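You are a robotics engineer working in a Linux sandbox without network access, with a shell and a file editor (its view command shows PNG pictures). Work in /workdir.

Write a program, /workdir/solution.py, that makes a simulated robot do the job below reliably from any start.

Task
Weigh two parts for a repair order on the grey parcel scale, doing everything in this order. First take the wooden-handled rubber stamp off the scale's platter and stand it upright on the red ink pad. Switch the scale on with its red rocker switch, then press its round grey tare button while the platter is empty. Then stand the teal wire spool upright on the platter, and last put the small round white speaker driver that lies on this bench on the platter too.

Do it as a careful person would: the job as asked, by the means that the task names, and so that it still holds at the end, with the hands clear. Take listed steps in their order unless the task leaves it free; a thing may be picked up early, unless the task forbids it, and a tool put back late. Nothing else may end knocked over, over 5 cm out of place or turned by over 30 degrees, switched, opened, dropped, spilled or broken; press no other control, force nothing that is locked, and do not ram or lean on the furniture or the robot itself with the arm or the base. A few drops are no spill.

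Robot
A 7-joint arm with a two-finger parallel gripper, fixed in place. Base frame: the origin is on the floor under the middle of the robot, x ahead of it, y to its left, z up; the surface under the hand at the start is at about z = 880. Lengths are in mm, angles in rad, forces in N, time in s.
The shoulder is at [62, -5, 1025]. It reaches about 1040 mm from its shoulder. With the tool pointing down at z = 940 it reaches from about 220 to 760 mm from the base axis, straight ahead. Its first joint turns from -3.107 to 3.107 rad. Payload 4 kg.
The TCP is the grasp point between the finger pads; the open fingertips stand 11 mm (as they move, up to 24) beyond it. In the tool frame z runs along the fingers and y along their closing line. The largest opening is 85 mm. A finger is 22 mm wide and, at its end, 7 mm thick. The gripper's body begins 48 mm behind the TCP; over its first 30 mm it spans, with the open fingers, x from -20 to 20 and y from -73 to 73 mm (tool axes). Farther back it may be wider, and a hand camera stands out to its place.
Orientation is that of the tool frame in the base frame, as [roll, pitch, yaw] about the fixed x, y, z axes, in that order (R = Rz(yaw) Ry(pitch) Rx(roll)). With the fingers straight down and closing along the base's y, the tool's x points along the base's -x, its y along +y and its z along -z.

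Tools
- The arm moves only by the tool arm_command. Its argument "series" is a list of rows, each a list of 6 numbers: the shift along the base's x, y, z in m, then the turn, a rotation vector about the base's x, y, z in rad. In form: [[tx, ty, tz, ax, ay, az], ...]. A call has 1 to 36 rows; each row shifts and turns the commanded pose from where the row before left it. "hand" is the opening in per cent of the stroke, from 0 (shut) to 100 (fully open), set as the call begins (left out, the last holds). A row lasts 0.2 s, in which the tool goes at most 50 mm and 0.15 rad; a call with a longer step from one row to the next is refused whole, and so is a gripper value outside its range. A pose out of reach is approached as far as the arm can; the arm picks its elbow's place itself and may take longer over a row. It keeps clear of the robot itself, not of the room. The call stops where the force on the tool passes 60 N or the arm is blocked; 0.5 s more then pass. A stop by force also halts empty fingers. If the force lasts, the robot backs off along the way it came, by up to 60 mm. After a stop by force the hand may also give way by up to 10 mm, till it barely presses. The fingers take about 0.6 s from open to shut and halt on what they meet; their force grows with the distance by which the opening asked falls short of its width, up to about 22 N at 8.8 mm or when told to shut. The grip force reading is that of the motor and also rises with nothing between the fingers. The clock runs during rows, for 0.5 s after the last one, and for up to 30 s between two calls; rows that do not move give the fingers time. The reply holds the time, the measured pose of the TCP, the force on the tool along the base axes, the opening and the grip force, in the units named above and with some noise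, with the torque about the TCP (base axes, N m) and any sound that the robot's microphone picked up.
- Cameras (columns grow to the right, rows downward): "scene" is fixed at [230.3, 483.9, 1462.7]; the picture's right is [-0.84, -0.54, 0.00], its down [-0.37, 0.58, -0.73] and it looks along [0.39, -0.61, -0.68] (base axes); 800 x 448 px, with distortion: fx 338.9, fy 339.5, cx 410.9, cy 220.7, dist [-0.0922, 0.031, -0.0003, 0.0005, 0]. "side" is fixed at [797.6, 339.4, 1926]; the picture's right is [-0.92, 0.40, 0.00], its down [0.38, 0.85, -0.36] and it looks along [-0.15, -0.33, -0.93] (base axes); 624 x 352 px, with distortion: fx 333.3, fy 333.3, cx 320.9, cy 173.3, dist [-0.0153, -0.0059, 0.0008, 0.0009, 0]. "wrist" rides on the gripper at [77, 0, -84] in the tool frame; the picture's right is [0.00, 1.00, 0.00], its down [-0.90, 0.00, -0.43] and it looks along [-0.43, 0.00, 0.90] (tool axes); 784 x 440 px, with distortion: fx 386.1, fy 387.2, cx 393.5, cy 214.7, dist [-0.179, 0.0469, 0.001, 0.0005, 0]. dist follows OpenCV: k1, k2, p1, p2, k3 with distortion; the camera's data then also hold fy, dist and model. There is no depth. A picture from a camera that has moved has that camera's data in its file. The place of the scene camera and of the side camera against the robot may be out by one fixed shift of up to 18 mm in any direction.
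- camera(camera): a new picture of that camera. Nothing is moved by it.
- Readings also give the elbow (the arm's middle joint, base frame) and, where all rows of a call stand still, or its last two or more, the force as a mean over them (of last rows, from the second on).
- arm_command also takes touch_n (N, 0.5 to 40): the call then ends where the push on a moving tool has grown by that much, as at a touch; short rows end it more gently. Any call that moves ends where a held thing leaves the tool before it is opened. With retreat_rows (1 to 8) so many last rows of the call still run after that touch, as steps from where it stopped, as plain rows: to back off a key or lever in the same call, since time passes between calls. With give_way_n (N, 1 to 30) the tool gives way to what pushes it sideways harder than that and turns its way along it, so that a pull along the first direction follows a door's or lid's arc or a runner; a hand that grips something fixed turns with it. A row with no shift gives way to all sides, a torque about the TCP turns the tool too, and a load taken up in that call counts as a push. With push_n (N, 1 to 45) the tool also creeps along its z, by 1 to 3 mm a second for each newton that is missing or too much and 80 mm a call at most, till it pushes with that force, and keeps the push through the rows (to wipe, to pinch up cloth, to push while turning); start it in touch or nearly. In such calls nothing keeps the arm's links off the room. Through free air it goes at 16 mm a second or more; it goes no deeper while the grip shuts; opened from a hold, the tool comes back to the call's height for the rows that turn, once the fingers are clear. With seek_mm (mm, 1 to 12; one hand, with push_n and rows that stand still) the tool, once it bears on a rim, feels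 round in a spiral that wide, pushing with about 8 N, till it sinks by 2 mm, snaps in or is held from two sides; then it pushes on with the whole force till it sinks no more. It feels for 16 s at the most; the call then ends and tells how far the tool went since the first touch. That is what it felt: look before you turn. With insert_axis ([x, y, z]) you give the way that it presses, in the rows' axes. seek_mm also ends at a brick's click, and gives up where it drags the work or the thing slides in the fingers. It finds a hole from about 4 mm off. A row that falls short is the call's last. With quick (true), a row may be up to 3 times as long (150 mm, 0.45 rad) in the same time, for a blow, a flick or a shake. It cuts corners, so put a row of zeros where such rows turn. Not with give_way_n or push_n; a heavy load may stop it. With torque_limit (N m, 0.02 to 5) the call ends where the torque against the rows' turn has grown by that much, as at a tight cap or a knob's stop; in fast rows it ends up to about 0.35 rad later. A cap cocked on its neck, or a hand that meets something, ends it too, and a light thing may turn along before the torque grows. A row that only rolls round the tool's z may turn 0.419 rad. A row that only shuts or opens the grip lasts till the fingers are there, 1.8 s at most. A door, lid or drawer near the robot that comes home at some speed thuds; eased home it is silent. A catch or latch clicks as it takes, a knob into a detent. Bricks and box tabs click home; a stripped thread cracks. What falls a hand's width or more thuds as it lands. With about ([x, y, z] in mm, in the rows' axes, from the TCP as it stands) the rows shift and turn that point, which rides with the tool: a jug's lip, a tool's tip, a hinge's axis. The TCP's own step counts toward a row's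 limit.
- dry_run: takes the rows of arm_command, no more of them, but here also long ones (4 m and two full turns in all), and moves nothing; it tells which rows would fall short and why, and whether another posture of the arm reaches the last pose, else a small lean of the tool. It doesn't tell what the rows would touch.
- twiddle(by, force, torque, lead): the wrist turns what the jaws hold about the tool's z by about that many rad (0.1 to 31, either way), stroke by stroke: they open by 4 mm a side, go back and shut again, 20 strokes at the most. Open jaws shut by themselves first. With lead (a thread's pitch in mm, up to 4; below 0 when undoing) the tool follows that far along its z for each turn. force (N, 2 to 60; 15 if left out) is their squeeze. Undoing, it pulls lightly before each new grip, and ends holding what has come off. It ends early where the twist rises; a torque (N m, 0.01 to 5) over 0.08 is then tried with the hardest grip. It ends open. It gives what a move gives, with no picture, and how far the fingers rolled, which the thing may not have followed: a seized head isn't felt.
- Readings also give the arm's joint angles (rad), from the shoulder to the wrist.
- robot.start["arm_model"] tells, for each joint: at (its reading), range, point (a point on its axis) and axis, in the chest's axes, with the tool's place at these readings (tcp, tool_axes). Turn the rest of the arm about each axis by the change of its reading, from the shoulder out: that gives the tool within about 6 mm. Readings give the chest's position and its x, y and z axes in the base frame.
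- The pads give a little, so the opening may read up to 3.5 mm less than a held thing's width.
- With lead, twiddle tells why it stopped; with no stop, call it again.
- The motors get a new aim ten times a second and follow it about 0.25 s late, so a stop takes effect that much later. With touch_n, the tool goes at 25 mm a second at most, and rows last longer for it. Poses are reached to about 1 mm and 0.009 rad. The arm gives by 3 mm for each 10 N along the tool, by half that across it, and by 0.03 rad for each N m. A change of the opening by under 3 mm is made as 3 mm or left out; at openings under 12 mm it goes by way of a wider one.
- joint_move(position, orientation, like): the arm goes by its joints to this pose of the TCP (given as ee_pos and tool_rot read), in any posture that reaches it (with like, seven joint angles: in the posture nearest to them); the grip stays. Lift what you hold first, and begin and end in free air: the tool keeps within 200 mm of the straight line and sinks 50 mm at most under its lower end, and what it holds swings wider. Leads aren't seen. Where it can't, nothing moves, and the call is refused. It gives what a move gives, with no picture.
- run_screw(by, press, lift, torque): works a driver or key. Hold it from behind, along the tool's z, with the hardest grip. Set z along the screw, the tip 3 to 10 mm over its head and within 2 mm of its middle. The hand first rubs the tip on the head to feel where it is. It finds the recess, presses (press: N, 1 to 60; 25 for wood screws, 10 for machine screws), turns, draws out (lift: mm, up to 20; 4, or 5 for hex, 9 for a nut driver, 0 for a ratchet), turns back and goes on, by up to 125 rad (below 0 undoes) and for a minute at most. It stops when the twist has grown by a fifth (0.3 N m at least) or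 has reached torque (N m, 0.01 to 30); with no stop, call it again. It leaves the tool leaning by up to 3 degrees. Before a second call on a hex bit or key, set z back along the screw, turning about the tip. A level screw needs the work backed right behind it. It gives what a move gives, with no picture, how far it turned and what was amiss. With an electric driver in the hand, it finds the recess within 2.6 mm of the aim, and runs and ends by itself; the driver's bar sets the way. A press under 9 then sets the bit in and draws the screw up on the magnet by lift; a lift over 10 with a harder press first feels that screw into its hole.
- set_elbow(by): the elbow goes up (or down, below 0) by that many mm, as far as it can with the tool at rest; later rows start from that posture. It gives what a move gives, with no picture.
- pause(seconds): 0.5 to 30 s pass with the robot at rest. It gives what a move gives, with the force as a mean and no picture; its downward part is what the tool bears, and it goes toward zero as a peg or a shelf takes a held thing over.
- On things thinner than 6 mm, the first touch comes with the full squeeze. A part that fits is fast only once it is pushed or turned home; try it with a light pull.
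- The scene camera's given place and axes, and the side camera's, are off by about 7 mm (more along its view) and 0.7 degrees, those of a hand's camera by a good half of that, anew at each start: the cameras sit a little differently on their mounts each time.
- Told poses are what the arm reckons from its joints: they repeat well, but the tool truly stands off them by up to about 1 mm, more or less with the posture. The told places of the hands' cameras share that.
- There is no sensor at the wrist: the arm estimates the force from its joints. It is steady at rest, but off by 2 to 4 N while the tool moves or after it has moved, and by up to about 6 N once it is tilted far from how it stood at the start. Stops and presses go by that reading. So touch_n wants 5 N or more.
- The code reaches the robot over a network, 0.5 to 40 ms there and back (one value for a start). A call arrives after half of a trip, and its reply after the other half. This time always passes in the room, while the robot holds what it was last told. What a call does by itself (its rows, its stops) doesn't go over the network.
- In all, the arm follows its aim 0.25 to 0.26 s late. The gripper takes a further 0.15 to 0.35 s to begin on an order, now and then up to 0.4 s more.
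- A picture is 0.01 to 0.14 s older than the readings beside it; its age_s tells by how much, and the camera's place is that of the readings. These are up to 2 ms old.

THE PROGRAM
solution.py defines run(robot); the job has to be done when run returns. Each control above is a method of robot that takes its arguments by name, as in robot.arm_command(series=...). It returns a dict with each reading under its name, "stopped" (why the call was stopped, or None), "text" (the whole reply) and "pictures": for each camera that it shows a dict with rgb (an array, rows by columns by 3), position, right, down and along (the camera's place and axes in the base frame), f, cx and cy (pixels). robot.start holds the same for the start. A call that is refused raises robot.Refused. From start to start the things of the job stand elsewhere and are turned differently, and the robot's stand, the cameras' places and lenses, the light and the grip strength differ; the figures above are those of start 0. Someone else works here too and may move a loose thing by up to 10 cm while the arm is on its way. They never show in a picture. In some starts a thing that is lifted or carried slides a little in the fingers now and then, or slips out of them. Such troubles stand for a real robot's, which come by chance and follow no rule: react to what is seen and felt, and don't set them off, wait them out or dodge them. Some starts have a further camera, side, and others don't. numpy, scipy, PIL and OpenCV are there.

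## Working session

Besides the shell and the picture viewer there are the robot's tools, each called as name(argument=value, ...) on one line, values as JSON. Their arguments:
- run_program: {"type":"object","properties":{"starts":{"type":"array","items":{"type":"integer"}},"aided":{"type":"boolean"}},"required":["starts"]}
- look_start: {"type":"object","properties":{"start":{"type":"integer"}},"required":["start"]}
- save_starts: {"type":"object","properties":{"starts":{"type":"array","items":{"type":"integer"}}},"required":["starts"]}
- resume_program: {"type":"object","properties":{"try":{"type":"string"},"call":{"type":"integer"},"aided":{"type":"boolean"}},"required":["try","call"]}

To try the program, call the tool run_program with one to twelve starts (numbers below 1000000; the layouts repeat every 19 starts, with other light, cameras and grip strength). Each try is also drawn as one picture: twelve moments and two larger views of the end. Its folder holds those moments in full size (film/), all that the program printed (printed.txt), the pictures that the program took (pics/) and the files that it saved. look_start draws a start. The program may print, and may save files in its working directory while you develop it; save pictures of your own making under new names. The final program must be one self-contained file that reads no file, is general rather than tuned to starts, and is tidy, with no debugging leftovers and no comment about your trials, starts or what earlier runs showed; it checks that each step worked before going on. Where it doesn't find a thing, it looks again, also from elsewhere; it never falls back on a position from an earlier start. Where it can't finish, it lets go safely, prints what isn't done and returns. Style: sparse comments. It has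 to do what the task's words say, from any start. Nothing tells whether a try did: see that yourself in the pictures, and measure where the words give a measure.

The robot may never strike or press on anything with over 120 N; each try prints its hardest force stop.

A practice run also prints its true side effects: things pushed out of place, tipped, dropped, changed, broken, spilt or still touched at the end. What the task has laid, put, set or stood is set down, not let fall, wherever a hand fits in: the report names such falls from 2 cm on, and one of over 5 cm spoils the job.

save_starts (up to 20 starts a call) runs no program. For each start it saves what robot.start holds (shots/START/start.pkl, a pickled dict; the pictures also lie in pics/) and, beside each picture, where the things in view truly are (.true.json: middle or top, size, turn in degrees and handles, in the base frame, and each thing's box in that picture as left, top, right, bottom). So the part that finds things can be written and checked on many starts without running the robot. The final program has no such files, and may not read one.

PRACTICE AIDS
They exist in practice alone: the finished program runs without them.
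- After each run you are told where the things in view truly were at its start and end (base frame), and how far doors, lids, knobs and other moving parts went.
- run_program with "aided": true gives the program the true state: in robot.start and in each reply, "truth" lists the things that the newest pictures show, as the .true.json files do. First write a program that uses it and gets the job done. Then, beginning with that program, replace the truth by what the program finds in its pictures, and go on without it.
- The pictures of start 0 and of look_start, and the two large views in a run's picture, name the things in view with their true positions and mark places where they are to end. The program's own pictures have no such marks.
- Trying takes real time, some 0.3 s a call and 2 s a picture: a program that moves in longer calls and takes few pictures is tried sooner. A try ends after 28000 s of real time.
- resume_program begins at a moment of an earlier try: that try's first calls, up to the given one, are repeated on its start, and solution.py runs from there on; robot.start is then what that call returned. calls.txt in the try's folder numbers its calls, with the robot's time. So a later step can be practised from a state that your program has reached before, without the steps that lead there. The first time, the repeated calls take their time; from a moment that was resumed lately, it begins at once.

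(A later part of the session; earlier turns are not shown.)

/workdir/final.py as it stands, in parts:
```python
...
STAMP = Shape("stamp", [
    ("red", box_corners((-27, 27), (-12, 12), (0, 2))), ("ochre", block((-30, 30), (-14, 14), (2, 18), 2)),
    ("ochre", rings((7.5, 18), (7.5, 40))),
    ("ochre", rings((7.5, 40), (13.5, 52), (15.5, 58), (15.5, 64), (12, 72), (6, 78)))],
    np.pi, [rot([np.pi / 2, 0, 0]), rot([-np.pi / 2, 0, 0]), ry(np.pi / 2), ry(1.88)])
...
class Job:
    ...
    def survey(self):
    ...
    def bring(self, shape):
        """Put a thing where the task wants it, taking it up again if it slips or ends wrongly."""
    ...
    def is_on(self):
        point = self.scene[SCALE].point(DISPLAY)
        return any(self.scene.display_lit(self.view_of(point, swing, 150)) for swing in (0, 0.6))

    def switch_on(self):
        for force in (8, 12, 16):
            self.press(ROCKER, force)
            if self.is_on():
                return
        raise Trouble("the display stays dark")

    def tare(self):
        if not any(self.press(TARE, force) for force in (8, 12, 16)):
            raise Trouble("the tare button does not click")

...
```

run_program(starts=[1009,2417,3871,5230,6644,7013,8391,9758,10102,11477,12836,14205])

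```text
start 1009: the program ran to its end; ended at 202 s after 101 calls; force stops 0; side effects: none; picture: runs/017_start1009/film.png
truly, at the start (base frame, mm): rubber stamp middle [858.0, -36.0, 969.0], turned -132.0 degrees; ink pad top [447.0, 148.0, 894.0], turned -100.0 degrees; parcel scale power switch middle [602.0, -220.0, 926.0], turned to -7.0 degrees (shut -7.0, open 7.0); parcel scale tare button middle [609.0, -150.0, 928.0], slid to -0.0 (shut 0.0, open 4.0); teal wire spool middle [640.0, 289.0, 907.0], turned 115.0 degrees; parcel scale platter top [774.0, -120.0, 930.0], turned -90.0 degrees; small 4 ohm driver middle [791.0, 467.0, 897.0], turned 109.0 degrees; ink pad middle [483.0, 142.0, 888.0], turned -100.0 degrees; spike blister pack middle [500.0, 520.0, 888.0], turned -96.0 degrees; blister sealer lever middle [821.0, 224.0, 1196.0], turned to -0.0 degrees (shut 0.0, open 75.0)
truly, at the end (base frame, mm): rubber stamp middle [447.0, 149.0, 933.0], turned -99.0 degrees; ink pad top [447.0, 148.0, 894.0], turned -100.0 degrees; parcel scale power switch middle [602.0, -220.0, 926.0], turned to 7.0 degrees (shut -7.0, open 7.0); parcel scale tare button middle [609.0, -150.0, 928.0], slid to -0.0 (shut 0.0, open 4.0); teal wire spool middle [756.0, -169.0, 957.0], turned 70.0 degrees; parcel scale platter top [774.0, -120.0, 930.0], turned -90.0 degrees; small 4 ohm driver middle [756.0, -65.0, 947.0], turned 41.0 degrees; blister sealer lever middle [821.0, 224.0, 1196.0], turned to -0.0 degrees (shut 0.0, open 75.0); ink pad middle [483.0, 142.0, 888.0], turned -100.0 degrees; blister sealer ram middle [830.0, 280.0, 1028.0], slid to -0.0 (shut 0.0, open 52.0)
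truly, parts that move: parcel scale power switch turns from -7 (shut) to 7 (open) degrees: -7 at the start, -7 to 7 on the way, 7 at the end; parcel scale tare button slides from 0 (shut) to 4 (open) mm: -0 at the start, -0 to 4 on the way, -0 at the end; blister sealer lever turns from 0 (shut) to 75 (open) degrees: -0 at the start, -0 to -0 on the way, -0 at the end; blister sealer ram slides from 0 (shut) to 52 (open) mm: -0 at the start, -0 to -0 on the way, -0 at the end; open gift carton left flap turns from 0 (shut) to 150 (open) degrees: 125 at the start, 125 to 125 on the way, 125 at the end; blister sealer power switch turns from -7 (shut) to 7 (open) degrees: -7 at the start, -7 to -7 on the way, -7 at the end; open gift carton right flap turns from 0 (shut) to 150 (open) degrees: 125 at the start, 125 to 125 on the way, 125 at the end; tag printer power switch turns from -7 (shut) to 7 (open) degrees: -7 at the start, -7 to -7 on the way, -7 at the end

start 2417: the program ran to its end; ended at 197 s after 100 calls; force stops 0; side effects: none; picture: runs/017_start2417/film.png
truly, at the start (base frame, mm): rubber stamp middle [753.0, -62.0, 969.0], turned 23.0 degrees; ink pad top [497.0, 261.0, 894.0], turned 102.0 degrees; parcel scale power switch middle [513.0, -90.0, 926.0], turned to -7.0 degrees (shut -7.0, open 7.0); parcel scale tare button middle [520.0, -20.0, 928.0], slid to -0.0 (shut 0.0, open 4.0); teal wire spool middle [624.0, 471.0, 907.0], turned -150.0 degrees; parcel scale platter top [685.0, 10.0, 930.0], turned -90.0 degrees; small 4 ohm driver middle [665.0, 337.0, 897.0], turned -145.0 degrees; ink pad middle [462.0, 253.0, 888.0], turned 102.0 degrees; parcel scale middle [650.0, 10.0, 905.0], turned -90.0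 degrees
truly, at the end (base frame, mm): rubber stamp middle [498.0, 260.0, 933.0], turned 102.0 degrees; ink pad top [497.0, 261.0, 894.0], turned 102.0 degrees; parcel scale power switch middle [513.0, -90.0, 926.0], turned to 7.0 degrees (shut -7.0, open 7.0); parcel scale tare button middle [520.0, -20.0, 928.0], slid to -0.0 (shut 0.0, open 4.0); teal wire spool middle [667.0, -39.0, 957.0], turned 168.0 degrees; parcel scale platter top [685.0, 10.0, 930.0], turned -90.0 degrees; small 4 ohm driver middle [667.0, 65.0, 947.0], turned 147.0 degrees; blister sealer lever middle [821.0, 274.0, 1196.0], turned to -0.0 degrees (shut 0.0, open 75.0); ink pad middle [462.0, 253.0, 888.0], turned 102.0 degrees; parcel scale middle [650.0, 10.0, 905.0], turned -90.0 degrees
truly, parts that move: parcel scale power switch turns from -7 (shut) to 7 (open) degrees: -7 at the start, -7 to 7 on the way, 7 at the end; parcel scale tare button slides from 0 (shut) to 4 (open) mm: -0 at the start, -0 to 3.2 on the way, -0 at the end; blister sealer lever turns from 0 (shut) to 75 (open) degrees: -0 at the start, -0 to -0 on the way, -0 at the end; blister sealer ram slides from 0 (shut) to 52 (open) mm: -0 at the start, -0 to -0 on the way, -0 at the end; open gift carton left flap turns from 0 (shut) to 150 (open) degrees: 125 at the start, 125 to 125 on the way, 125 at the end; open gift carton right flap turns from 0 (shut) to 150 (open) degrees: 125 at the start, 125 to 125 on the way, 125 at the end; blister sealer power switch turns from -7 (shut) to 7 (open) degrees: -7 at the start, -7 to -7 on the way, -7 at the end

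start 3871: the program ran to its end; ended at 193 s after 101 calls; force stops 0; side effects: none; picture: runs/017_start3871/film.png
truly, at the start (base frame, mm): rubber stamp middle [604.0, -215.0, 969.0], turned 21.0 degrees; ink pad top [556.0, 205.0, 894.0], turned -146.0 degrees; parcel scale power switch middle [458.0, -220.0, 926.0], turned to -7.0 degrees (shut -7.0, open 7.0); parcel scale tare button middle [465.0, -150.0, 928.0], slid to -0.0 (shut 0.0, open 4.0); teal wire spool middle [437.0, 144.0, 907.0], turned -82.0 degrees; parcel scale platter top [630.0, -120.0, 930.0], turned -90.0 degrees; small 4 ohm driver middle [675.0, 441.0, 897.0], turned 105.0 degrees; ink pad middle [576.0, 175.0, 888.0], turned -146.0 degrees; blister sealer lever middle [821.0, 224.0, 1196.0], turned to -0.0 degrees (shut 0.0, open 75.0); blister sealer ram middle [830.0, 280.0, 1028.0], slid to -0.0 (shut 0.0, open 52.0); spike blister pack middle [500.0, 520.0, 888.0], turned -96.0 degrees; blister sealer power switch middle [800.0, 365.0, 926.0], turned to -7.0 degrees (shut -7.0, open 7.0); parcel scale middle [595.0, -120.0, 905.0], turned -90.0 degrees
truly, at the end (base frame, mm): rubber stamp middle [556.0, 206.0, 933.0], turned 34.0 degrees; ink pad top [556.0, 205.0, 894.0], turned -146.0 degrees; parcel scale power switch middle [458.0, -220.0, 926.0], turned to 7.0 degrees (shut -7.0, open 7.0); parcel scale tare button middle [465.0, -150.0, 928.0], slid to -0.0 (shut 0.0, open 4.0); teal wire spool middle [611.0, -170.0, 957.0], turned -128.0 degrees; parcel scale platter top [630.0, -120.0, 930.0], turned -90.0 degrees; small 4 ohm driver middle [613.0, -65.0, 947.0], turned 38.0 degrees; blister sealer lever middle [821.0, 224.0, 1196.0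], turned to -0.0 degrees (shut 0.0, open 75.0); ink pad middle [576.0, 175.0, 888.0], turned -146.0 degrees; blister sealer ram middle [830.0, 280.0, 1028.0], slid to -0.0 (shut 0.0, open 52.0); parcel scale middle [595.0, -120.0, 905.0], turned -90.0 degrees
truly, parts that move: parcel scale power switch turns from -7 (shut) to 7 (open) degrees: -7 at the start, -7 to 7 on the way, 7 at the end; parcel scale tare button slides from 0 (shut) to 4 (open) mm: -0 at the start, -0 to 3.3 on the way, -0 at the end; blister sealer lever turns from 0 (shut) to 75 (open) degrees: -0 at the start, -0 to -0 on the way, -0 at the end; blister sealer ram slides from 0 (shut) to 52 (open) mm: -0 at the start, -0 to -0 on the way, -0 at the end; blister sealer power switch turns from -7 (shut) to 7 (open) degrees: -7 at the start, -7 to -7 on the way, -7 at the end; open gift carton left flap turns from 0 (shut) to 150 (open) degrees: 125 at the start, 125 to 125 on the way, 125 at the end; open gift carton right flap turns from 0 (shut) to 150 (open) degrees: 125 at the start, 125 to 125 on the way, 125 at the end; cards drawer slides from 0 (shut) to 384 (open) mm: 0 at the start, 0 to 0 on the way, 0 at the end

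start 5230: the program ran to its end; ended at 209 s after 102 calls; force stops 0; side effects: none; picture: runs/017_start5230/film.png
truly, at the start (base frame, mm): rubber stamp middle [780.0, -258.0, 969.0], turned 70.0 degrees; ink pad top [681.0, 56.0, 894.0], turned 122.0 degrees; parcel scale power switch middle [513.0, -338.0, 926.0], turned to -7.0 degrees (shut -7.0, open 7.0); parcel scale tare button middle [520.0, -268.0, 928.0], slid to -0.0 (shut 0.0, open 4.0); teal wire spool middle [533.0, 355.0, 907.0], turned 65.0 degrees; parcel scale platter top [685.0, -238.0, 930.0], turned -90.0 degrees; small 4 ohm driver middle [633.0, 420.0, 897.0], turned -75.0 degrees; spike blister pack middle [500.0, 520.0, 888.0], turned -96.0 degrees; ink pad middle [650.0, 37.0, 888.0], turned 122.0 degrees
truly, at the end (base frame, mm): rubber stamp middle [683.0, 59.0, 933.0], turned 123.0 degrees; ink pad top [681.0, 56.0, 894.0], turned 122.0 degrees; parcel scale power switch middle [513.0, -338.0, 926.0], turned to 7.0 degrees (shut -7.0, open 7.0); parcel scale tare button middle [520.0, -268.0, 928.0], slid to -0.0 (shut 0.0, open 4.0); teal wire spool middle [666.0, -287.0, 957.0], turned -3.0 degrees; parcel scale platter top [685.0, -238.0, 930.0], turned -90.0 degrees; small 4 ohm driver middle [666.0, -182.0, 947.0], turned -143.0 degrees; blister sealer lever middle [821.0, 224.0, 1196.0], turned to -0.0 degrees (shut 0.0, open 75.0); ink pad middle [650.0, 37.0, 888.0], turned 122.0 degrees; blister sealer ram middle [830.0, 280.0, 1028.0], slid to -0.0 (shut 0.0, open 52.0)
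truly, parts that move: parcel scale power switch turns from -7 (shut) to 7 (open) degrees: -7 at the start, -7 to 7 on the way, 7 at the end; parcel scale tare button slides from 0 (shut) to 4 (open) mm: -0 at the start, -0 to 3.2 on the way, -0 at the end; blister sealer lever turns from 0 (shut) to 75 (open) degrees: -0 at the start, -0 to -0 on the way, -0 at the end; blister sealer ram slides from 0 (shut) to 52 (open) mm: -0 at the start, -0 to -0 on the way, -0 at the end; open gift carton left flap turns from 0 (shut) to 150 (open) degrees: 125 at the start, 125 to 125 on the way, 125 at the end; open gift carton right flap turns from 0 (shut) to 150 (open) degrees: 125 at the start, 125 to 125 on the way, 125 at the end; open shipping carton left flap turns from 0 (shut) to 150 (open) degrees: 125.1 at the start, 125.1 to 125.1 on the way, 125.1 at the end; first row first extras drawer slides from 0 (shut) to 120 (open) mm: 0 at the start, 0 to 0 on the way, 0 at the end

start 6644: the program ran to its end; ended at 200 s after 102 calls; force stops 0; side effects: none; picture: runs/017_start6644/film.png
truly, at the start (base frame, mm): rubber stamp middle [769.0, -184.0, 969.0], turned 34.0 degrees; ink pad top [779.0, 18.0, 894.0], turned 26.0 degrees; parcel scale power switch middle [563.0, -301.0, 926.0], turned to -7.0 degrees (shut -7.0, open 7.0); parcel scale tare button middle [570.0, -231.0, 928.0], slid to -0.0 (shut 0.0, open 4.0); teal wire spool middle [510.0, 245.0, 907.0], turned -155.0 degrees; parcel scale platter top [735.0, -201.0, 930.0], turned -90.0 degrees; small 4 ohm driver middle [700.0, 404.0, 897.0], turned 146.0 degrees
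truly, at the end (base frame, mm): rubber stamp middle [781.0, 17.0, 933.0], turned 26.0 degrees; ink pad top [779.0, 18.0, 894.0], turned 26.0 degrees; parcel scale power switch middle [563.0, -301.0, 926.0], turned to 7.0 degrees (shut -7.0, open 7.0); parcel scale tare button middle [570.0, -231.0, 928.0], slid to -0.0 (shut 0.0, open 4.0); teal wire spool middle [717.0, -252.0, 957.0], turned 161.0 degrees; parcel scale platter top [735.0, -201.0, 930.0], turned -90.0 degrees; small 4 ohm driver middle [715.0, -146.0, 947.0], turned 77.0 degrees; blister sealer lever middle [871.0, 274.0, 1196.0], turned to -0.0 degrees (shut 0.0, open 75.0)
truly, parts that move: parcel scale power switch turns from -7 (shut) to 7 (open) degrees: -7 at the start, -7 to 7 on the way, 7 at the end; parcel scale tare button slides from 0 (shut) to 4 (open) mm: -0 at the start, -0 to 3.4 on the way, -0 at the end; blister sealer lever turns from 0 (shut) to 75 (open) degrees: -0 at the start, -0 to -0 on the way, -0 at the end; blister sealer ram slides from 0 (shut) to 52 (open) mm: -0 at the start, -0 to -0 on the way, -0 at the end; open gift carton left flap turns from 0 (shut) to 150 (open) degrees: 125 at the start, 125 to 125 on the way, 125 at the end; open gift carton right flap turns from 0 (shut) to 150 (open) degrees: 125 at the start, 125 to 125 on the way, 125 at the end; open shipping carton left flap turns from 0 (shut) to 150 (open) degrees: 125.1 at the start, 125.1 to 125.1 on the way, 125.1 at the end; second row first extras drawer slides from 0 (shut) to 120 (open) mm: 0 at the start, 0 to 0 on the way, 0 at the end

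start 7013: the program ran to its end; ended at 198 s after 102 calls; force stops 0; side effects: none; picture: runs/017_start7013/film.png
truly, at the start (base frame, mm): rubber stamp middle [858.0, -36.0, 969.0], turned -132.0 degrees; ink pad top [447.0, 148.0, 894.0], turned -99.0 degrees; parcel scale power switch middle [602.0, -220.0, 926.0], turned to -7.0 degrees (shut -7.0, open 7.0); parcel scale tare button middle [609.0, -150.0, 928.0], slid to -0.0 (shut 0.0, open 4.0); teal wire spool middle [640.0, 289.0, 907.0], turned 115.0 degrees; parcel scale platter top [774.0, -120.0, 930.0], turned -90.0 degrees; small 4 ohm driver middle [791.0, 467.0, 897.0], turned 109.0 degrees; ink pad middle [483.0, 142.0, 888.0], turned -99.0 degrees
truly, at the end (base frame, mm): rubber stamp middle [446.0, 150.0, 933.0], turned -99.0 degrees; ink pad top [447.0, 148.0, 894.0], turned -99.0 degrees; parcel scale power switch middle [602.0, -220.0, 926.0], turned to 7.0 degrees (shut -7.0, open 7.0); parcel scale tare button middle [609.0, -150.0, 928.0], slid to -0.0 (shut 0.0, open 4.0); teal wire spool middle [754.0, -170.0, 957.0], turned 70.0 degrees; parcel scale platter top [774.0, -120.0, 930.0], turned -90.0 degrees; small 4 ohm driver middle [755.0, -66.0, 947.0], turned 42.0 degrees; blister sealer lever middle [821.0, 224.0, 1196.0], turned to -0.0 degrees (shut 0.0, open 75.0); ink pad middle [483.0, 142.0, 888.0], turned -99.0 degrees; blister sealer ram middle [830.0, 280.0, 1028.0], slid to -0.0 (shut 0.0, open 52.0)
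truly, parts that move: parcel scale power switch turns from -7 (shut) to 7 (open) degrees: -7 at the start, -7 to 7 on the way, 7 at the end; parcel scale tare button slides from 0 (shut) to 4 (open) mm: -0 at the start, -0 to 3.2 on the way, -0 at the end; blister sealer lever turns from 0 (shut) to 75 (open) degrees: -0 at the start, -0 to -0 on the way, -0 at the end; blister sealer ram slides from 0 (shut) to 52 (open) mm: -0 at the start, -0 to -0 on the way, -0 at the end; open gift carton left flap turns from 0 (shut) to 150 (open) degrees: 125 at the start, 125 to 125 on the way, 125 at the end; blister sealer power switch turns from -7 (shut) to 7 (open) degrees: -7 at the start, -7 to -7 on the way, -7 at the end; open gift carton right flap turns from 0 (shut) to 150 (open) degrees: 125 at the start, 125 to 125 on the way, 125 at the end; tag printer power switch turns from -7 (shut) to 7 (open) degrees: -7 at the start, -7 to -7 on the way, -7 at the end

start 8391: the program ran to its end; ended at 235 s after 118 calls; force stops 0; side effects: none; picture: runs/017_start8391/film.png
truly, at the start (base frame, mm): rubber stamp middle [607.0, -192.0, 969.0], turned 168.0 degrees; ink pad top [694.0, -10.0, 894.0], turned 29.0 degrees; parcel scale power switch middle [513.0, -361.0, 926.0], turned to -7.0 degrees (shut -7.0, open 7.0); parcel scale tare button middle [520.0, -291.0, 928.0], slid to -0.0 (shut 0.0, open 4.0); teal wire spool middle [430.0, 283.0, 907.0], turned 90.0 degrees; parcel scale platter top [685.0, -261.0, 930.0], turned -90.0 degrees; small 4 ohm driver middle [430.0, 382.0, 897.0], turned 56.0 degrees
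truly, at the end (base frame, mm): rubber stamp middle [694.0, -12.0, 933.0], turned -151.0 degrees; ink pad top [694.0, -10.0, 894.0], turned 29.0 degrees; parcel scale power switch middle [513.0, -361.0, 926.0], turned to 7.0 degrees (shut -7.0, open 7.0); parcel scale tare button middle [520.0, -291.0, 928.0], slid to -0.0 (shut 0.0, open 4.0); teal wire spool middle [666.0, -311.0, 957.0], turned -22.0 degrees; parcel scale platter top [685.0, -261.0, 930.0], turned -90.0 degrees; small 4 ohm driver middle [664.0, -204.0, 947.0], turned 44.0 degrees; blister sealer lever middle [821.0, 224.0, 1196.0], turned to -0.0 degrees (shut 0.0, open 75.0); ink pad middle [676.0, 21.0, 888.0], turned 29.0 degrees; blister sealer ram middle [830.0, 280.0, 1028.0], slid to -0.0 (shut 0.0, open 52.0)
truly, parts that move: parcel scale power switch turns from -7 (shut) to 7 (open) degrees: -7 at the start, -7 to 7 on the way, 7 at the end; parcel scale tare button slides from 0 (shut) to 4 (open) mm: -0 at the start, -0 to 3.2 on the way, -0 at the end; blister sealer lever turns from 0 (shut) to 75 (open) degrees: -0 at the start, -0 to -0 on the way, -0 at the end; blister sealer ram slides from 0 (shut) to 52 (open) mm: -0 at the start, -0 to -0 on the way, -0 at the end; open gift carton left flap turns from 0 (shut) to 150 (open) degrees: 125 at the start, 125 to 125 on the way, 125 at the end; open gift carton right flap turns from 0 (shut) to 150 (open) degrees: 125 at the start, 125 to 125 on the way, 125 at the end; blister sealer power switch turns from -7 (shut) to 7 (open) degrees: -7 at the start, -7 to -7 on the way, -7 at the end; open shipping carton left flap turns from 0 (shut) to 150 (open) degrees: 125.1 at the start, 125.1 to 125.1 on the way, 125.1 at the end

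start 9758: the program ran to its end; ended at 196 s after 102 calls; force stops 0; side effects: none; picture: runs/017_start9758/film.png
truly, at the start (base frame, mm): rubber stamp middle [592.0, -237.0, 969.0], turned 109.0 degrees; ink pad top [534.0, 85.0, 894.0], turned -51.0 degrees; parcel scale power switch middle [463.0, -304.0, 926.0], turned to -7.0 degrees (shut -7.0, open 7.0); parcel scale tare button middle [470.0, -234.0, 928.0], slid to -0.0 (shut 0.0, open 4.0); teal wire spool middle [586.0, 266.0, 907.0], turned -81.0 degrees; parcel scale platter top [635.0, -204.0, 930.0], turned -90.0 degrees; small 4 ohm driver middle [584.0, 479.0, 897.0], turned 68.0 degrees; ink pad middle [562.0, 107.0, 888.0], turned -51.0 degrees; blister sealer lever middle [771.0, 174.0, 1196.0], turned to -0.0 degrees (shut 0.0, open 75.0); parcel scale middle [600.0, -204.0, 905.0], turned -90.0 degrees
truly, at the end (base frame, mm): rubber stamp middle [533.0, 84.0, 933.0], turned 134.0 degrees; ink pad top [534.0, 85.0, 894.0], turned -51.0 degrees; parcel scale power switch middle [463.0, -304.0, 926.0], turned to 7.0 degrees (shut -7.0, open 7.0); parcel scale tare button middle [470.0, -234.0, 928.0], slid to -0.0 (shut 0.0, open 4.0); teal wire spool middle [617.0, -254.0, 957.0], turned -126.0 degrees; parcel scale platter top [635.0, -204.0, 930.0], turned -90.0 degrees; small 4 ohm driver middle [615.0, -149.0, 947.0], turned 2.0 degrees; blister sealer lever middle [771.0, 174.0, 1196.0], turned to -0.0 degrees (shut 0.0, open 75.0); ink pad middle [562.0, 107.0, 888.0], turned -51.0 degrees; blister sealer ram middle [780.0, 230.0, 1028.0], slid to -0.0 (shut 0.0, open 52.0)
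truly, parts that move: parcel scale power switch turns from -7 (shut) to 7 (open) degrees: -7 at the start, -7 to 7 on the way, 7 at the end; parcel scale tare button slides from 0 (shut) to 4 (open) mm: -0 at the start, -0 to 3.2 on the way, -0 at the end; blister sealer lever turns from 0 (shut) to 75 (open) degrees: -0 at the start, -0 to -0 on the way, -0 at the end; blister sealer ram slides from 0 (shut) to 52 (open) mm: -0 at the start, -0 to -0 on the way, -0 at the end; blister sealer power switch turns from -7 (shut) to 7 (open) degrees: -7 at the start, -7 to -7 on the way, -7 at the end; open gift carton left flap turns from 0 (shut) to 150 (open) degrees: 125 at the start, 125 to 125 on the way, 125 at the end; open gift carton right flap turns from 0 (shut) to 150 (open) degrees: 125 at the start, 125 to 125 on the way, 125 at the end; tag printer power switch turns from -7 (shut) to 7 (open) degrees: -7 at the start, -7 to -7 on the way, -7 at the end

start 10102: the program ran to its end; ended at 212 s after 117 calls; force stops 0; side effects: none; picture: runs/017_start10102/film.png
truly, at the start (base frame, mm): rubber stamp middle [769.0, -184.0, 969.0], turned 34.0 degrees; ink pad top [779.0, 18.0, 894.0], turned 26.0 degrees; parcel scale power switch middle [563.0, -301.0, 926.0], turned to -7.0 degrees (shut -7.0, open 7.0); parcel scale tare button middle [570.0, -231.0, 928.0], slid to -0.0 (shut 0.0, open 4.0); teal wire spool middle [510.0, 245.0, 907.0], turned -155.0 degrees; parcel scale platter top [735.0, -201.0, 930.0], turned -90.0 degrees; small 4 ohm driver middle [700.0, 404.0, 897.0], turned 146.0 degrees
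truly, at the end (base frame, mm): rubber stamp middle [779.0, 16.0, 933.0], turned 24.0 degrees; ink pad top [779.0, 18.0, 894.0], turned 26.0 degrees; parcel scale power switch middle [563.0, -301.0, 926.0], turned to 7.0 degrees (shut -7.0, open 7.0); parcel scale tare button middle [570.0, -231.0, 928.0], slid to -0.0 (shut 0.0, open 4.0); teal wire spool middle [715.0, -251.0, 957.0], turned 165.0 degrees; parcel scale platter top [735.0, -201.0, 930.0], turned -90.0 degrees; small 4 ohm driver middle [715.0, -146.0, 947.0], turned 77.0 degrees; blister sealer lever middle [871.0, 274.0, 1196.0], turned to -0.0 degrees (shut 0.0, open 75.0)
truly, parts that move: parcel scale power switch turns from -7 (shut) to 7 (open) degrees: -7 at the start, -7 to 7 on the way, 7 at the end; parcel scale tare button slides from 0 (shut) to 4 (open) mm: -0 at the start, -0 to 3.3 on the way, -0 at the end; blister sealer lever turns from 0 (shut) to 75 (open) degrees: -0 at the start, -0 to -0 on the way, -0 at the end; blister sealer ram slides from 0 (shut) to 52 (open) mm: -0 at the start, -0 to -0 on the way, -0 at the end; open gift carton left flap turns from 0 (shut) to 150 (open) degrees: 125 at the start, 125 to 125 on the way, 125 at the end; open gift carton right flap turns from 0 (shut) to 150 (open) degrees: 125 at the start, 125 to 125 on the way, 125 at the end; open shipping carton left flap turns from 0 (shut) to 150 (open) degrees: 125.1 at the start, 125.1 to 125.1 on the way, 125.1 at the end; second row first extras drawer slides from 0 (shut) to 120 (open) mm: 0 at the start, 0 to 0 on the way, 0 at the end

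start 11477: the program ran to its end; ended at 192 s after 100 calls; force stops 0; side effects: none; picture: runs/017_start11477/film.png
truly, at the start (base frame, mm): rubber stamp middle [770.0, -123.0, 969.0], turned 156.0 degrees; ink pad top [611.0, 211.0, 894.0], turned -74.0 degrees; parcel scale power switch middle [513.0, -132.0, 926.0], turned to -7.0 degrees (shut -7.0, open 7.0); parcel scale tare button middle [520.0, -62.0, 928.0], slid to -0.0 (shut 0.0, open 4.0); teal wire spool middle [503.0, 173.0, 907.0], turned -169.0 degrees; parcel scale platter top [685.0, -32.0, 930.0], turned -90.0 degrees; small 4 ohm driver middle [663.0, 382.0, 897.0], turned -73.0 degrees; open gift carton left flap middle [620.0, -404.0, 1022.0], turned to 125.0 degrees (shut 0.0, open 150.0)
truly, at the end (base frame, mm): rubber stamp middle [610.0, 210.0, 933.0], turned 106.0 degrees; ink pad top [611.0, 211.0, 894.0], turned -74.0 degrees; parcel scale power switch middle [513.0, -132.0, 926.0], turned to 7.0 degrees (shut -7.0, open 7.0); parcel scale tare button middle [520.0, -62.0, 928.0], slid to -0.0 (shut 0.0, open 4.0); teal wire spool middle [667.0, -82.0, 957.0], turned 145.0 degrees; parcel scale platter top [685.0, -32.0, 930.0], turned -90.0 degrees; small 4 ohm driver middle [666.0, 22.0, 947.0], turned -140.0 degrees; blister sealer lever middle [821.0, 224.0, 1196.0], turned to -0.0 degrees (shut 0.0, open 75.0); ink pad middle [646.0, 221.0, 888.0], turned -74.0 degrees; parcel scale middle [650.0, -32.0, 905.0], turned -90.0 degrees; blister sealer ram middle [830.0, 280.0, 1028.0], slid to -0.0 (shut 0.0, open 52.0)
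truly, parts that move: parcel scale power switch turns from -7 (shut) to 7 (open) degrees: -7 at the start, -7 to 7 on the way, 7 at the end; parcel scale tare button slides from 0 (shut) to 4 (open) mm: -0 at the start, -0 to 3.3 on the way, -0 at the end; open gift carton left flap turns from 0 (shut) to 150 (open) degrees: 125 at the start, 125 to 125 on the way, 125 at the end; blister sealer lever turns from 0 (shut) to 75 (open) degrees: -0 at the start, -0 to -0 on the way, -0 at the end; blister sealer ram slides from 0 (shut) to 52 (open) mm: -0 at the start, -0 to -0 on the way, -0 at the end; blister sealer power switch turns from -7 (shut) to 7 (open) degrees: -7 at the start, -7 to -7 on the way, -7 at the end

start 12836: the program ran to its end; ended at 211 s after 108 calls; force stops 0; side effects: none; picture: runs/017_start12836/film.png
truly, at the start (base frame, mm): rubber stamp middle [592.0, -237.0, 969.0], turned 109.0 degrees; ink pad top [534.0, 85.0, 894.0], turned -51.0 degrees; parcel scale power switch middle [463.0, -304.0, 926.0], turned to -7.0 degrees (shut -7.0, open 7.0); parcel scale tare button middle [470.0, -234.0, 928.0], slid to -0.0 (shut 0.0, open 4.0); teal wire spool middle [586.0, 266.0, 907.0], turned -81.0 degrees; parcel scale platter top [635.0, -204.0, 930.0], turned -90.0 degrees; small 4 ohm driver middle [584.0, 479.0, 897.0], turned 68.0 degrees; blister sealer lever middle [771.0, 174.0, 1196.0], turned to -0.0 degrees (shut 0.0, open 75.0); ink pad middle [562.0, 107.0, 888.0], turned -51.0 degrees; blister sealer ram middle [780.0, 230.0, 1028.0], slid to -0.0 (shut 0.0, open 52.0); spike blister pack middle [450.0, 470.0, 888.0], turned -96.0 degrees
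truly, at the end (base frame, mm): rubber stamp middle [532.0, 84.0, 933.0], turned 129.0 degrees; ink pad top [534.0, 85.0, 894.0], turned -51.0 degrees; parcel scale power switch middle [463.0, -304.0, 926.0], turned to 7.0 degrees (shut -7.0, open 7.0); parcel scale tare button middle [470.0, -234.0, 928.0], slid to -0.0 (shut 0.0, open 4.0); teal wire spool middle [617.0, -255.0, 957.0], turned -150.0 degrees; parcel scale platter top [635.0, -204.0, 930.0], turned -90.0 degrees; small 4 ohm driver middle [617.0, -150.0, 947.0], turned 1.0 degrees; blister sealer lever middle [771.0, 174.0, 1196.0], turned to -0.0 degrees (shut 0.0, open 75.0); ink pad middle [562.0, 107.0, 888.0], turned -51.0 degrees; blister sealer ram middle [780.0, 230.0, 1028.0], slid to -0.0 (shut 0.0, open 52.0)
truly, parts that move: parcel scale power switch turns from -7 (shut) to 7 (open) degrees: -7 at the start, -7 to 7 on the way, 7 at the end; parcel scale tare button slides from 0 (shut) to 4 (open) mm: -0 at the start, -0 to 3.3 on the way, -0 at the end; blister sealer lever turns from 0 (shut) to 75 (open) degrees: -0 at the start, -0 to -0 on the way, -0 at the end; blister sealer ram slides from 0 (shut) to 52 (open) mm: -0 at the start, -0 to -0 on the way, -0 at the end; blister sealer power switch turns from -7 (shut) to 7 (open) degrees: -7 at the start, -7 to -7 on the way, -7 at the end; open gift carton left flap turns from 0 (shut) to 150 (open) degrees: 125 at the start, 125 to 125 on the way, 125 at the end; open gift carton right flap turns from 0 (shut) to 150 (open) degrees: 125 at the start, 125 to 125 on the way, 125 at the end; tag printer power switch turns from -7 (shut) to 7 (open) degrees: -7 at the start, -7 to -7 on the way, -7 at the end

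start 14205: the program ran to its end; ended at 191 s after 102 calls; force stops 0; side effects: none; picture: runs/017_start14205/film.png
truly, at the start (base frame, mm): rubber stamp middle [607.0, -192.0, 969.0], turned 168.0 degrees; ink pad top [694.0, -10.0, 894.0], turned 29.0 degrees; parcel scale power switch middle [513.0, -361.0, 926.0], turned to -7.0 degrees (shut -7.0, open 7.0); parcel scale tare button middle [520.0, -291.0, 928.0], slid to -0.0 (shut 0.0, open 4.0); teal wire spool middle [430.0, 283.0, 907.0], turned 90.0 degrees; parcel scale platter top [685.0, -261.0, 930.0], turned -90.0 degrees; small 4 ohm driver middle [430.0, 382.0, 897.0], turned 56.0 degrees; blister sealer lever middle [821.0, 224.0, 1196.0], turned to -0.0 degrees (shut 0.0, open 75.0)
truly, at the end (base frame, mm): rubber stamp middle [695.0, -11.0, 933.0], turned -150.0 degrees; ink pad top [694.0, -10.0, 894.0], turned 29.0 degrees; parcel scale power switch middle [513.0, -361.0, 926.0], turned to 7.0 degrees (shut -7.0, open 7.0); parcel scale tare button middle [520.0, -291.0, 928.0], slid to -0.0 (shut 0.0, open 4.0); teal wire spool middle [666.0, -310.0, 957.0], turned -22.0 degrees; parcel scale platter top [685.0, -261.0, 930.0], turned -90.0 degrees; small 4 ohm driver middle [666.0, -204.0, 947.0], turned -11.0 degrees; blister sealer lever middle [821.0, 224.0, 1196.0], turned to -0.0 degrees (shut 0.0, open 75.0); ink pad middle [676.0, 21.0, 888.0], turned 29.0 degrees; blister sealer ram middle [830.0, 280.0, 1028.0], slid to -0.0 (shut 0.0, open 52.0)
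truly, parts that move: parcel scale power switch turns from -7 (shut) to 7 (open) degrees: -7 at the start, -7 to 7 on the way, 7 at the end; parcel scale tare button slides from 0 (shut) to 4 (open) mm: -0 at the start, -0 to 3.2 on the way, -0 at the end; blister sealer lever turns from 0 (shut) to 75 (open) degrees: -0 at the start, -0 to -0 on the way, -0 at the end; blister sealer ram slides from 0 (shut) to 52 (open) mm: -0 at the start, -0 to -0 on the way, -0 at the end; open gift carton left flap turns from 0 (shut) to 150 (open) degrees: 125 at the start, 125 to 125 on the way, 125 at the end; open gift carton right flap turns from 0 (shut) to 150 (open) degrees: 125 at the start, 125 to 125 on the way, 125 at the end; blister sealer power switch turns from -7 (shut) to 7 (open) degrees: -7 at the start, -7 to -7 on the way, -7 at the end; open shipping carton left flap turns from 0 (shut) to 150 (open) degrees: 125.1 at the start, 125.1 to 125.1 on the way, 125.1 at the end
```

```bash
cd /workdir; head -c 600 runs/017_start8391/calls.txt; echo; for r in runs/017_*; do echo "$r left=$(grep -c 'left the tool' $r/calls.txt) thud=$(grep -c thud $r/calls.txt) printed=$(wc -c < $r/printed.txt) pics=$(ls $r/pics/*.png | wc -l)"; done
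cat > ends.py <<'E'
import sys,glob,cv2,numpy as np
ims=[]
for r in sorted(glob.glob(f'runs/{sys.argv[1]}_*')):
    im=cv2.imread(r+'/film.png'); h,w=im.shape[:2]; im=cv2.resize(im[620:980,w//2:],(480,270),interpolation=cv2.INTER_AREA)
    cv2.putText(im,r.split('start')[1],(5,20),0,0.7,(0,255,255),2); ims.append(im)
ims+=[ims[0]*0]*(-len(ims)%4)
cv2.imwrite('v/a.png',np.vstack([np.hstack(ims[i:i+4]) for i in range(0,len(ims),4)]))
E
python ends.py 017
```

```text
1 8.7 s joint_move
2 11.6 s arm_command
3 11.6 s camera
4 13.8 s arm_command
5 13.8 s camera
6 15.2 s arm_command
7 15.2 s camera
8 16.6 s arm_command
9 16.7 s camera
10 18.1 s arm_command
11 18.1 s camera
12 19.6 s arm_command
13 19.6 s camera
14 22.6 s arm_command
15 22.6 s camera
16 25.5 s arm_command
17 25.5 s camera
18 28.9 s arm_command
19 28.9 s camera
20 31.6 s arm_command
21 31.6 s camera
22 35.0 s arm_command
23 35.1 s camera
24 37.7 s arm_command
25 37.7 s camera
26 58.2 s arm_command
27 62.3 s arm_command
28 62.4 s camera
29 63.9 s arm_command
30 63.9 s camera
31 65.0 s arm_command
runs/017_start1009 left=0 thud=0 printed=0 pics=34
runs/017_start10102 left=0 thud=0 printed=0 pics=38
runs/017_start11477 left=0 thud=0 printed=0 pics=34
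runs/017_start12836 left=0 thud=0 printed=0 pics=37
runs/017_start14205 left=0 thud=0 printed=0 pics=34
runs/017_start2417 left=0 thud=0 printed=0 pics=34
runs/017_start3871 left=0 thud=0 printed=0 pics=34
runs/017_start5230 left=0 thud=0 printed=0 pics=34
runs/017_start6644 left=0 thud=0 printed=0 pics=34
runs/017_start7013 left=0 thud=0 printed=0 pics=34
runs/017_start8391 left=0 thud=0 printed=0 pics=37
runs/017_start9758 left=0 thud=0 printed=0 pics=34
```

View /workdir/v/a.png

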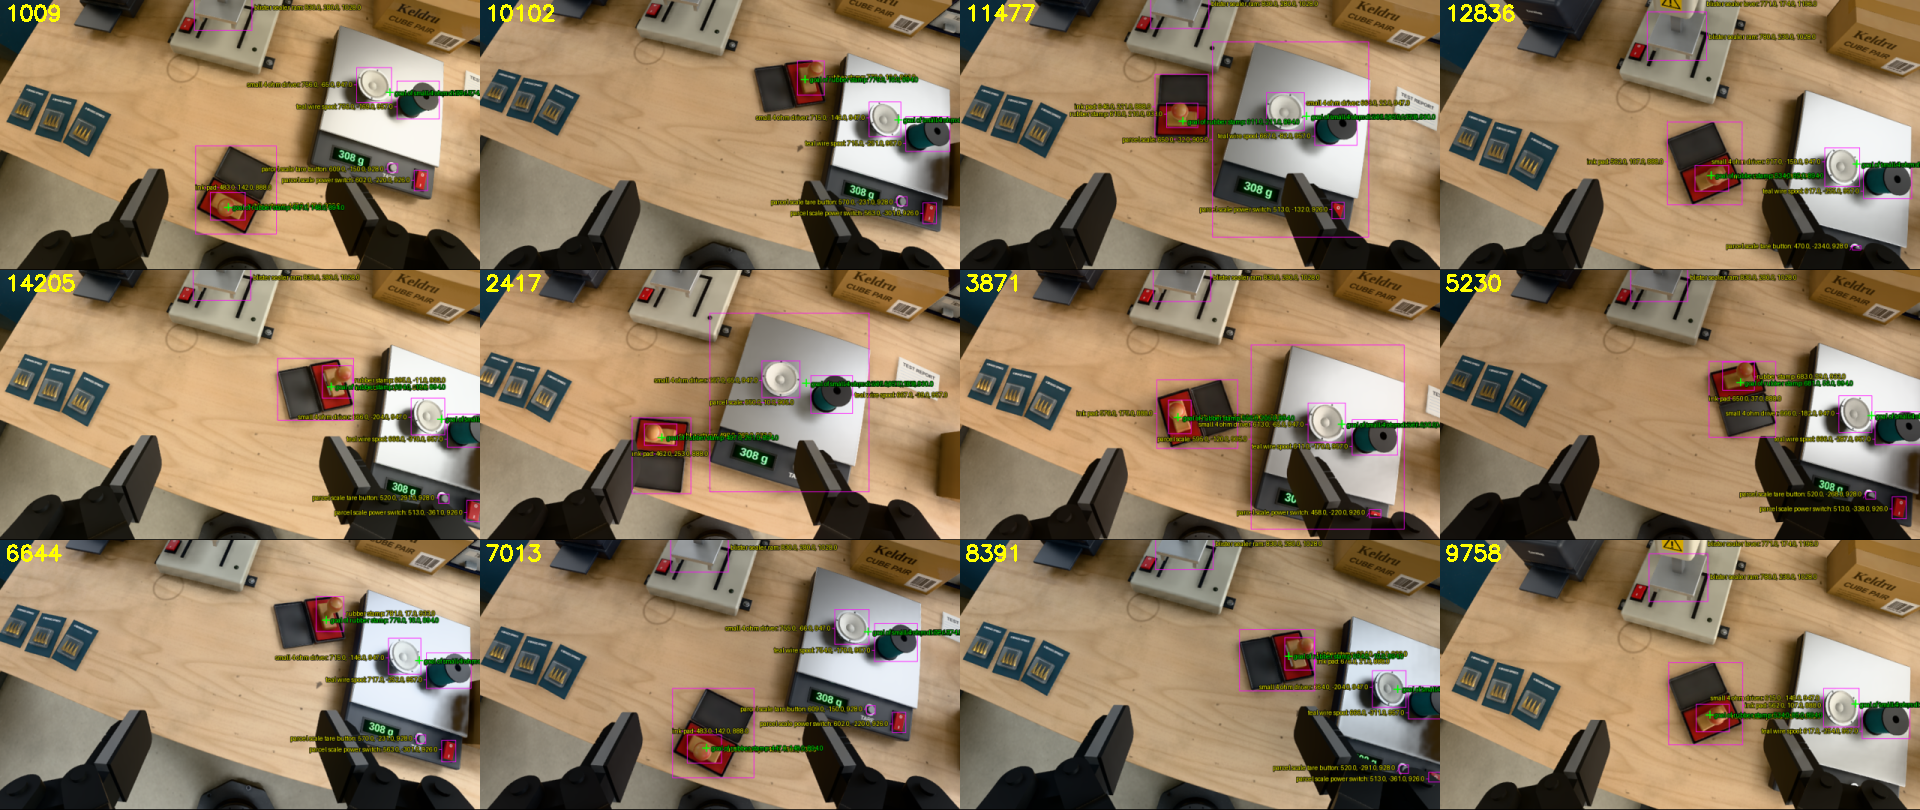

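```bash
cd /workdir; ls runs/017_start8391/pics | grep png | tr '\n' ' ' | cut -c1-300; cat > seq.py <<'E'
import sys,glob,cv2,numpy as np,os
ims=[]
for a in sys.argv[1:]:
    r,lo,hi=a.split(':'); F=sorted(glob.glob(f'runs/{r}/pics/*wrist*.png'))[int(lo):int(hi)]
    row=[]
    for f in F:
        im=cv2.resize(cv2.imread(f),(232,130),interpolation=cv2.INTER_AREA); cv2.putText(im,r.split('start')[1]+':'+os.path.basename(f)[:3],(3,14),0,0.45,(0,255,255),1); row.append(im)
    ims+=row+[row[0]*0]*(-len(row)%8)
cv2.imwrite('v/a.png',np.vstack([np.hstack(ims[i:i+8]) for i in range(0,len(ims),8)]))
E
python seq.py 017_start8391:19:35 017_start10102:13:29 017_start12836:13:29
```

```text
000_scene.png 000_side.png 000_wrist.png 004_wrist.png 007_wrist.png 009_wrist.png 011_wrist.png 013_wrist.png 016_wrist.png 018_wrist.png 021_wrist.png 023_wrist.png 026_wrist.png 028_wrist.png 031_wrist.png 035_wrist.png 038_wrist.png 046_wrist.png 055_wrist.png 059_wrist.png 065_wrist.png 067_wri
```

View /workdir/v/a.png

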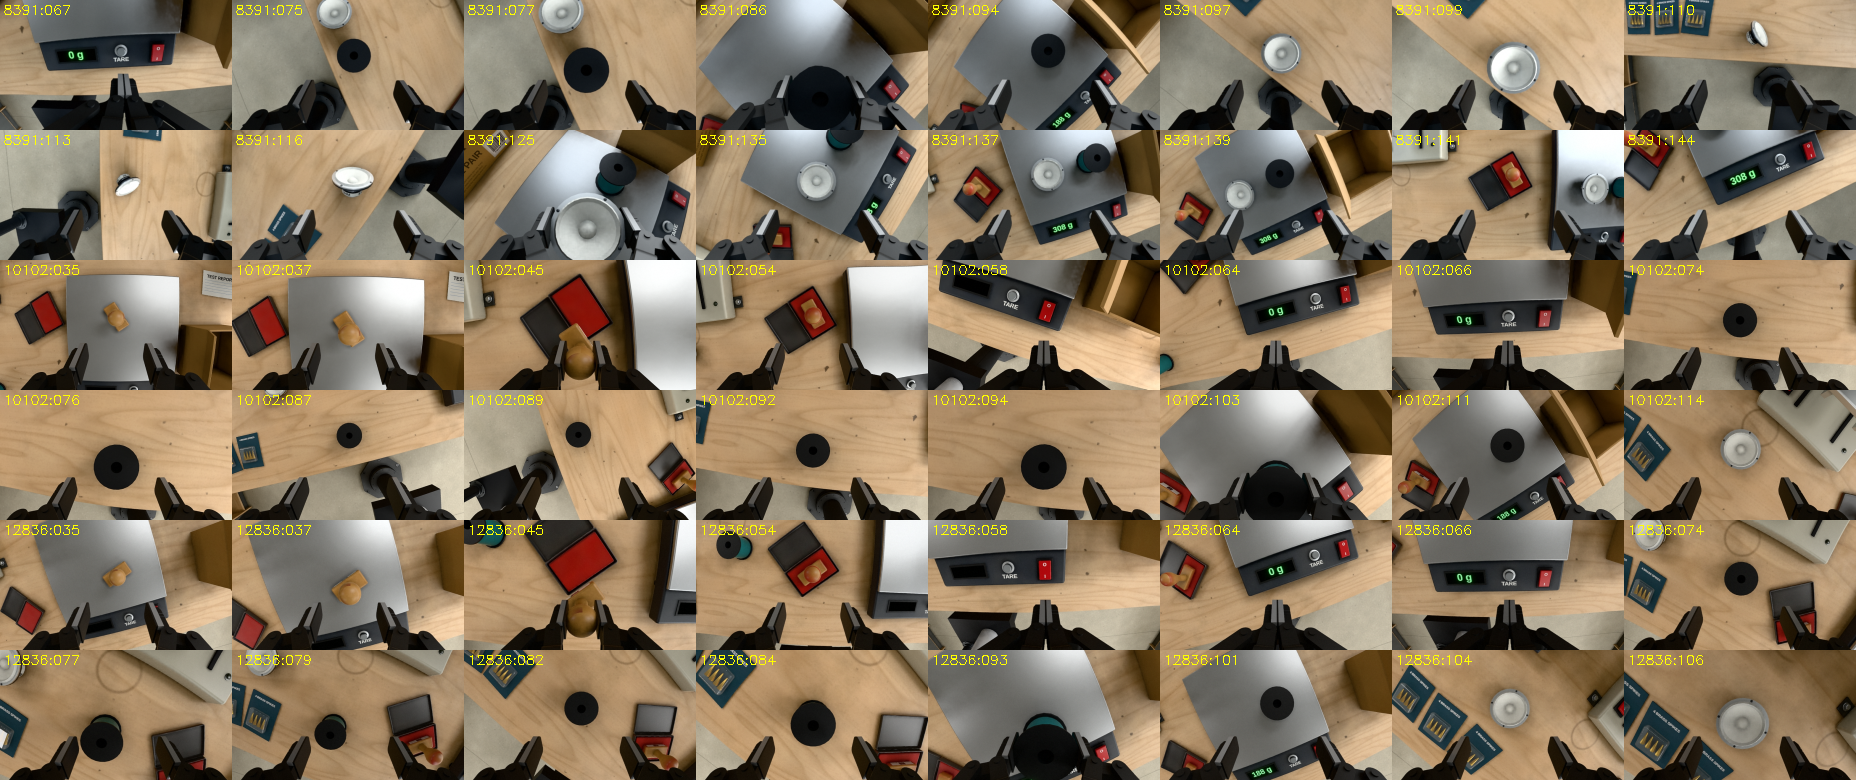

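```bash
cd /workdir; cp final.py solution.py; cat >> solution.py <<'E'


def run(robot):
    job = Job(robot)
    job.survey()
    job.switch_on()
    job.tare()
    job.is_on()
    job.bring(STAMP)
    job.is_on()
E

```

```text
(no output)
```

run_program(starts=[17], aided=true)

```text
start 17: the program ran to its end; ended at 123 s after 61 calls; force stops 0; side effects: none; picture: runs/018_start17/film.png
truly, at the start (base frame, mm): rubber stamp middle [677.0, -262.0, 969.0], turned -78.0 degrees; ink pad top [660.0, 85.0, 894.0], turned 133.0 degrees; parcel scale power switch middle [563.0, -297.0, 926.0], turned to -7.0 degrees (shut -7.0, open 7.0); parcel scale tare button middle [570.0, -227.0, 928.0], slid to -0.0 (shut 0.0, open 4.0); teal wire spool middle [680.0, 348.0, 907.0], turned 104.0 degrees; parcel scale platter top [735.0, -197.0, 930.0], turned -90.0 degrees; small 4 ohm driver middle [515.0, 389.0, 897.0], turned -128.0 degrees; open gift carton left flap middle [670.0, -354.0, 1022.0], turned to 125.0 degrees (shut 0.0, open 150.0); parcel scale middle [700.0, -197.0, 905.0], turned -90.0 degrees
truly, at the end (base frame, mm): rubber stamp middle [661.0, 85.0, 933.0], turned -47.0 degrees; ink pad top [660.0, 85.0, 894.0], turned 133.0 degrees; parcel scale power switch middle [563.0, -297.0, 926.0], turned to 7.0 degrees (shut -7.0, open 7.0); parcel scale tare button middle [570.0, -227.0, 928.0], slid to -0.0 (shut 0.0, open 4.0); teal wire spool middle [680.0, 348.0, 907.0], turned 104.0 degrees; parcel scale platter top [735.0, -197.0, 930.0], turned -90.0 degrees; small 4 ohm driver middle [515.0, 389.0, 897.0], turned -128.0 degrees; parcel scale middle [700.0, -197.0, 905.0], turned -90.0 degrees; open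 gift carton left flap middle [670.0, -354.0, 1022.0], turned to 125.0 degrees (shut 0.0, open 150.0); ink pad middle [633.0, 60.0, 888.0], turned 133.0 degrees; open gift carton middle [670.0, -450.0, 935.0], turned -90.0 degrees; open gift carton right flap middle [670.0, -546.0, 1022.0], turned to 125.0 degrees (shut 0.0, open 150.0)
truly, parts that move: parcel scale power switch turns from -7 (shut) to 7 (open) degrees: -7 at the start, -7 to 7 on the way, 7 at the end; parcel scale tare button slides from 0 (shut) to 4 (open) mm: -0 at the start, -0 to 3.3 on the way, -0 at the end; open gift carton left flap turns from 0 (shut) to 150 (open) degrees: 125 at the start, 125 to 125 on the way, 125 at the end; blister sealer lever turns from 0 (shut) to 75 (open) degrees: -0 at the start, -0 to -0 on the way, -0 at the end; blister sealer ram slides from 0 (shut) to 52 (open) mm: -0 at the start, -0 to -0 on the way, -0 at the end; open gift carton right flap turns from 0 (shut) to 150 (open) degrees: 125 at the start, 125 to 125 on the way, 125 at the end; open shipping carton left flap turns from 0 (shut) to 150 (open) degrees: 125.1 at the start, 125.1 to 125.1 on the way, 125.1 at the end; blister sealer power switch turns from -7 (shut) to 7 (open) degrees: -7 at the start, -7 to -7 on the way, -7 at the end
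```

```bash
cd /workdir; cp final.py solution.py; sed -i 's/(232,130)/(400,224)/; s/%8/%4/; s/i+8/i+4/; s/len(ims),8/len(ims),4/' seq.py; python seq.py 018_start17:13:22
```

```text
(no output)
```

View /workdir/v/a.png

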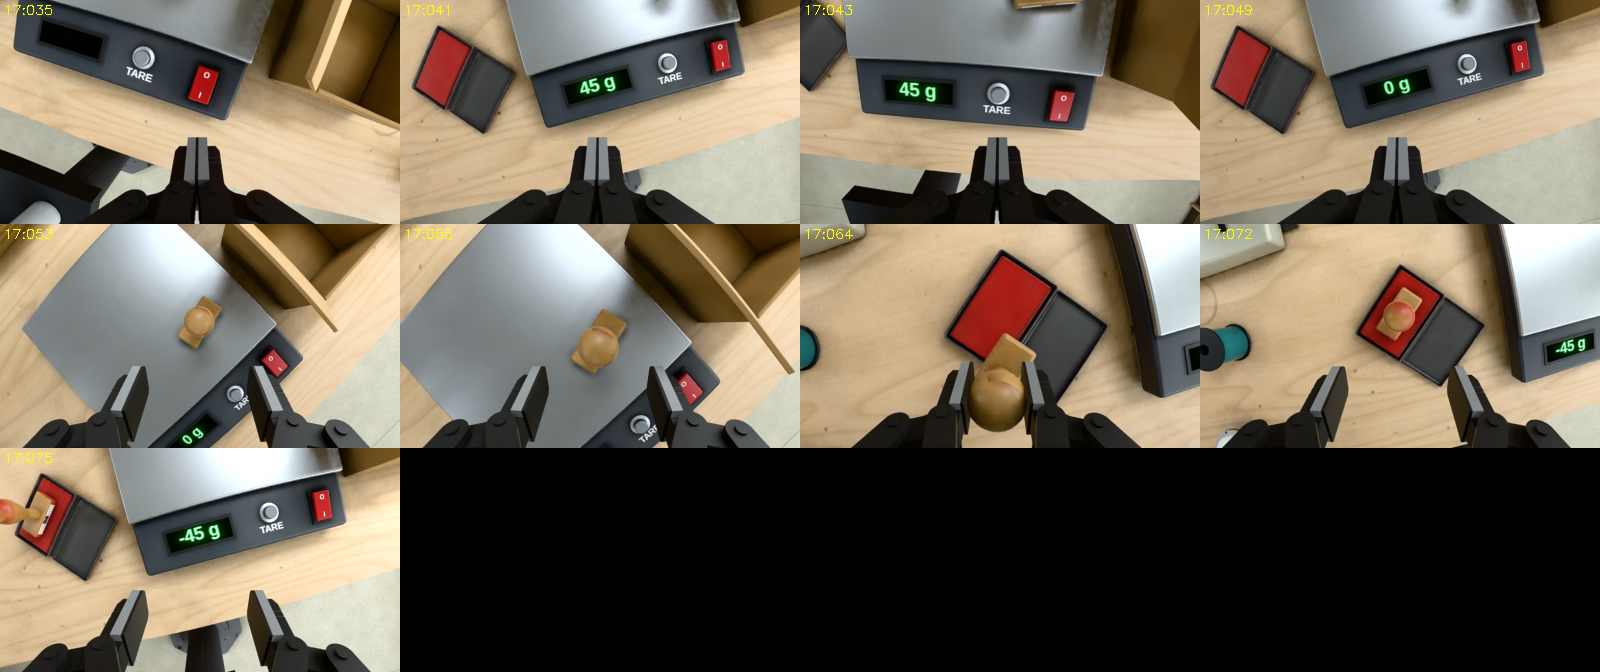

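```bash
cd /workdir; cmp final.py solution.py && cmp solution.py runs/017_start1009/solution.py && echo same; python -c "print([19*k+r for k,r in zip((1103,2207,3301,4409,5501,6607,7703,8803,9901,11003,12101,13217),(0,3,6,7,8,9,10,15,16,17,18,2))])"
```

```text
same
[20957, 41936, 62725, 83778, 104527, 125542, 146367, 167272, 188135, 209074, 229937, 251125]
```

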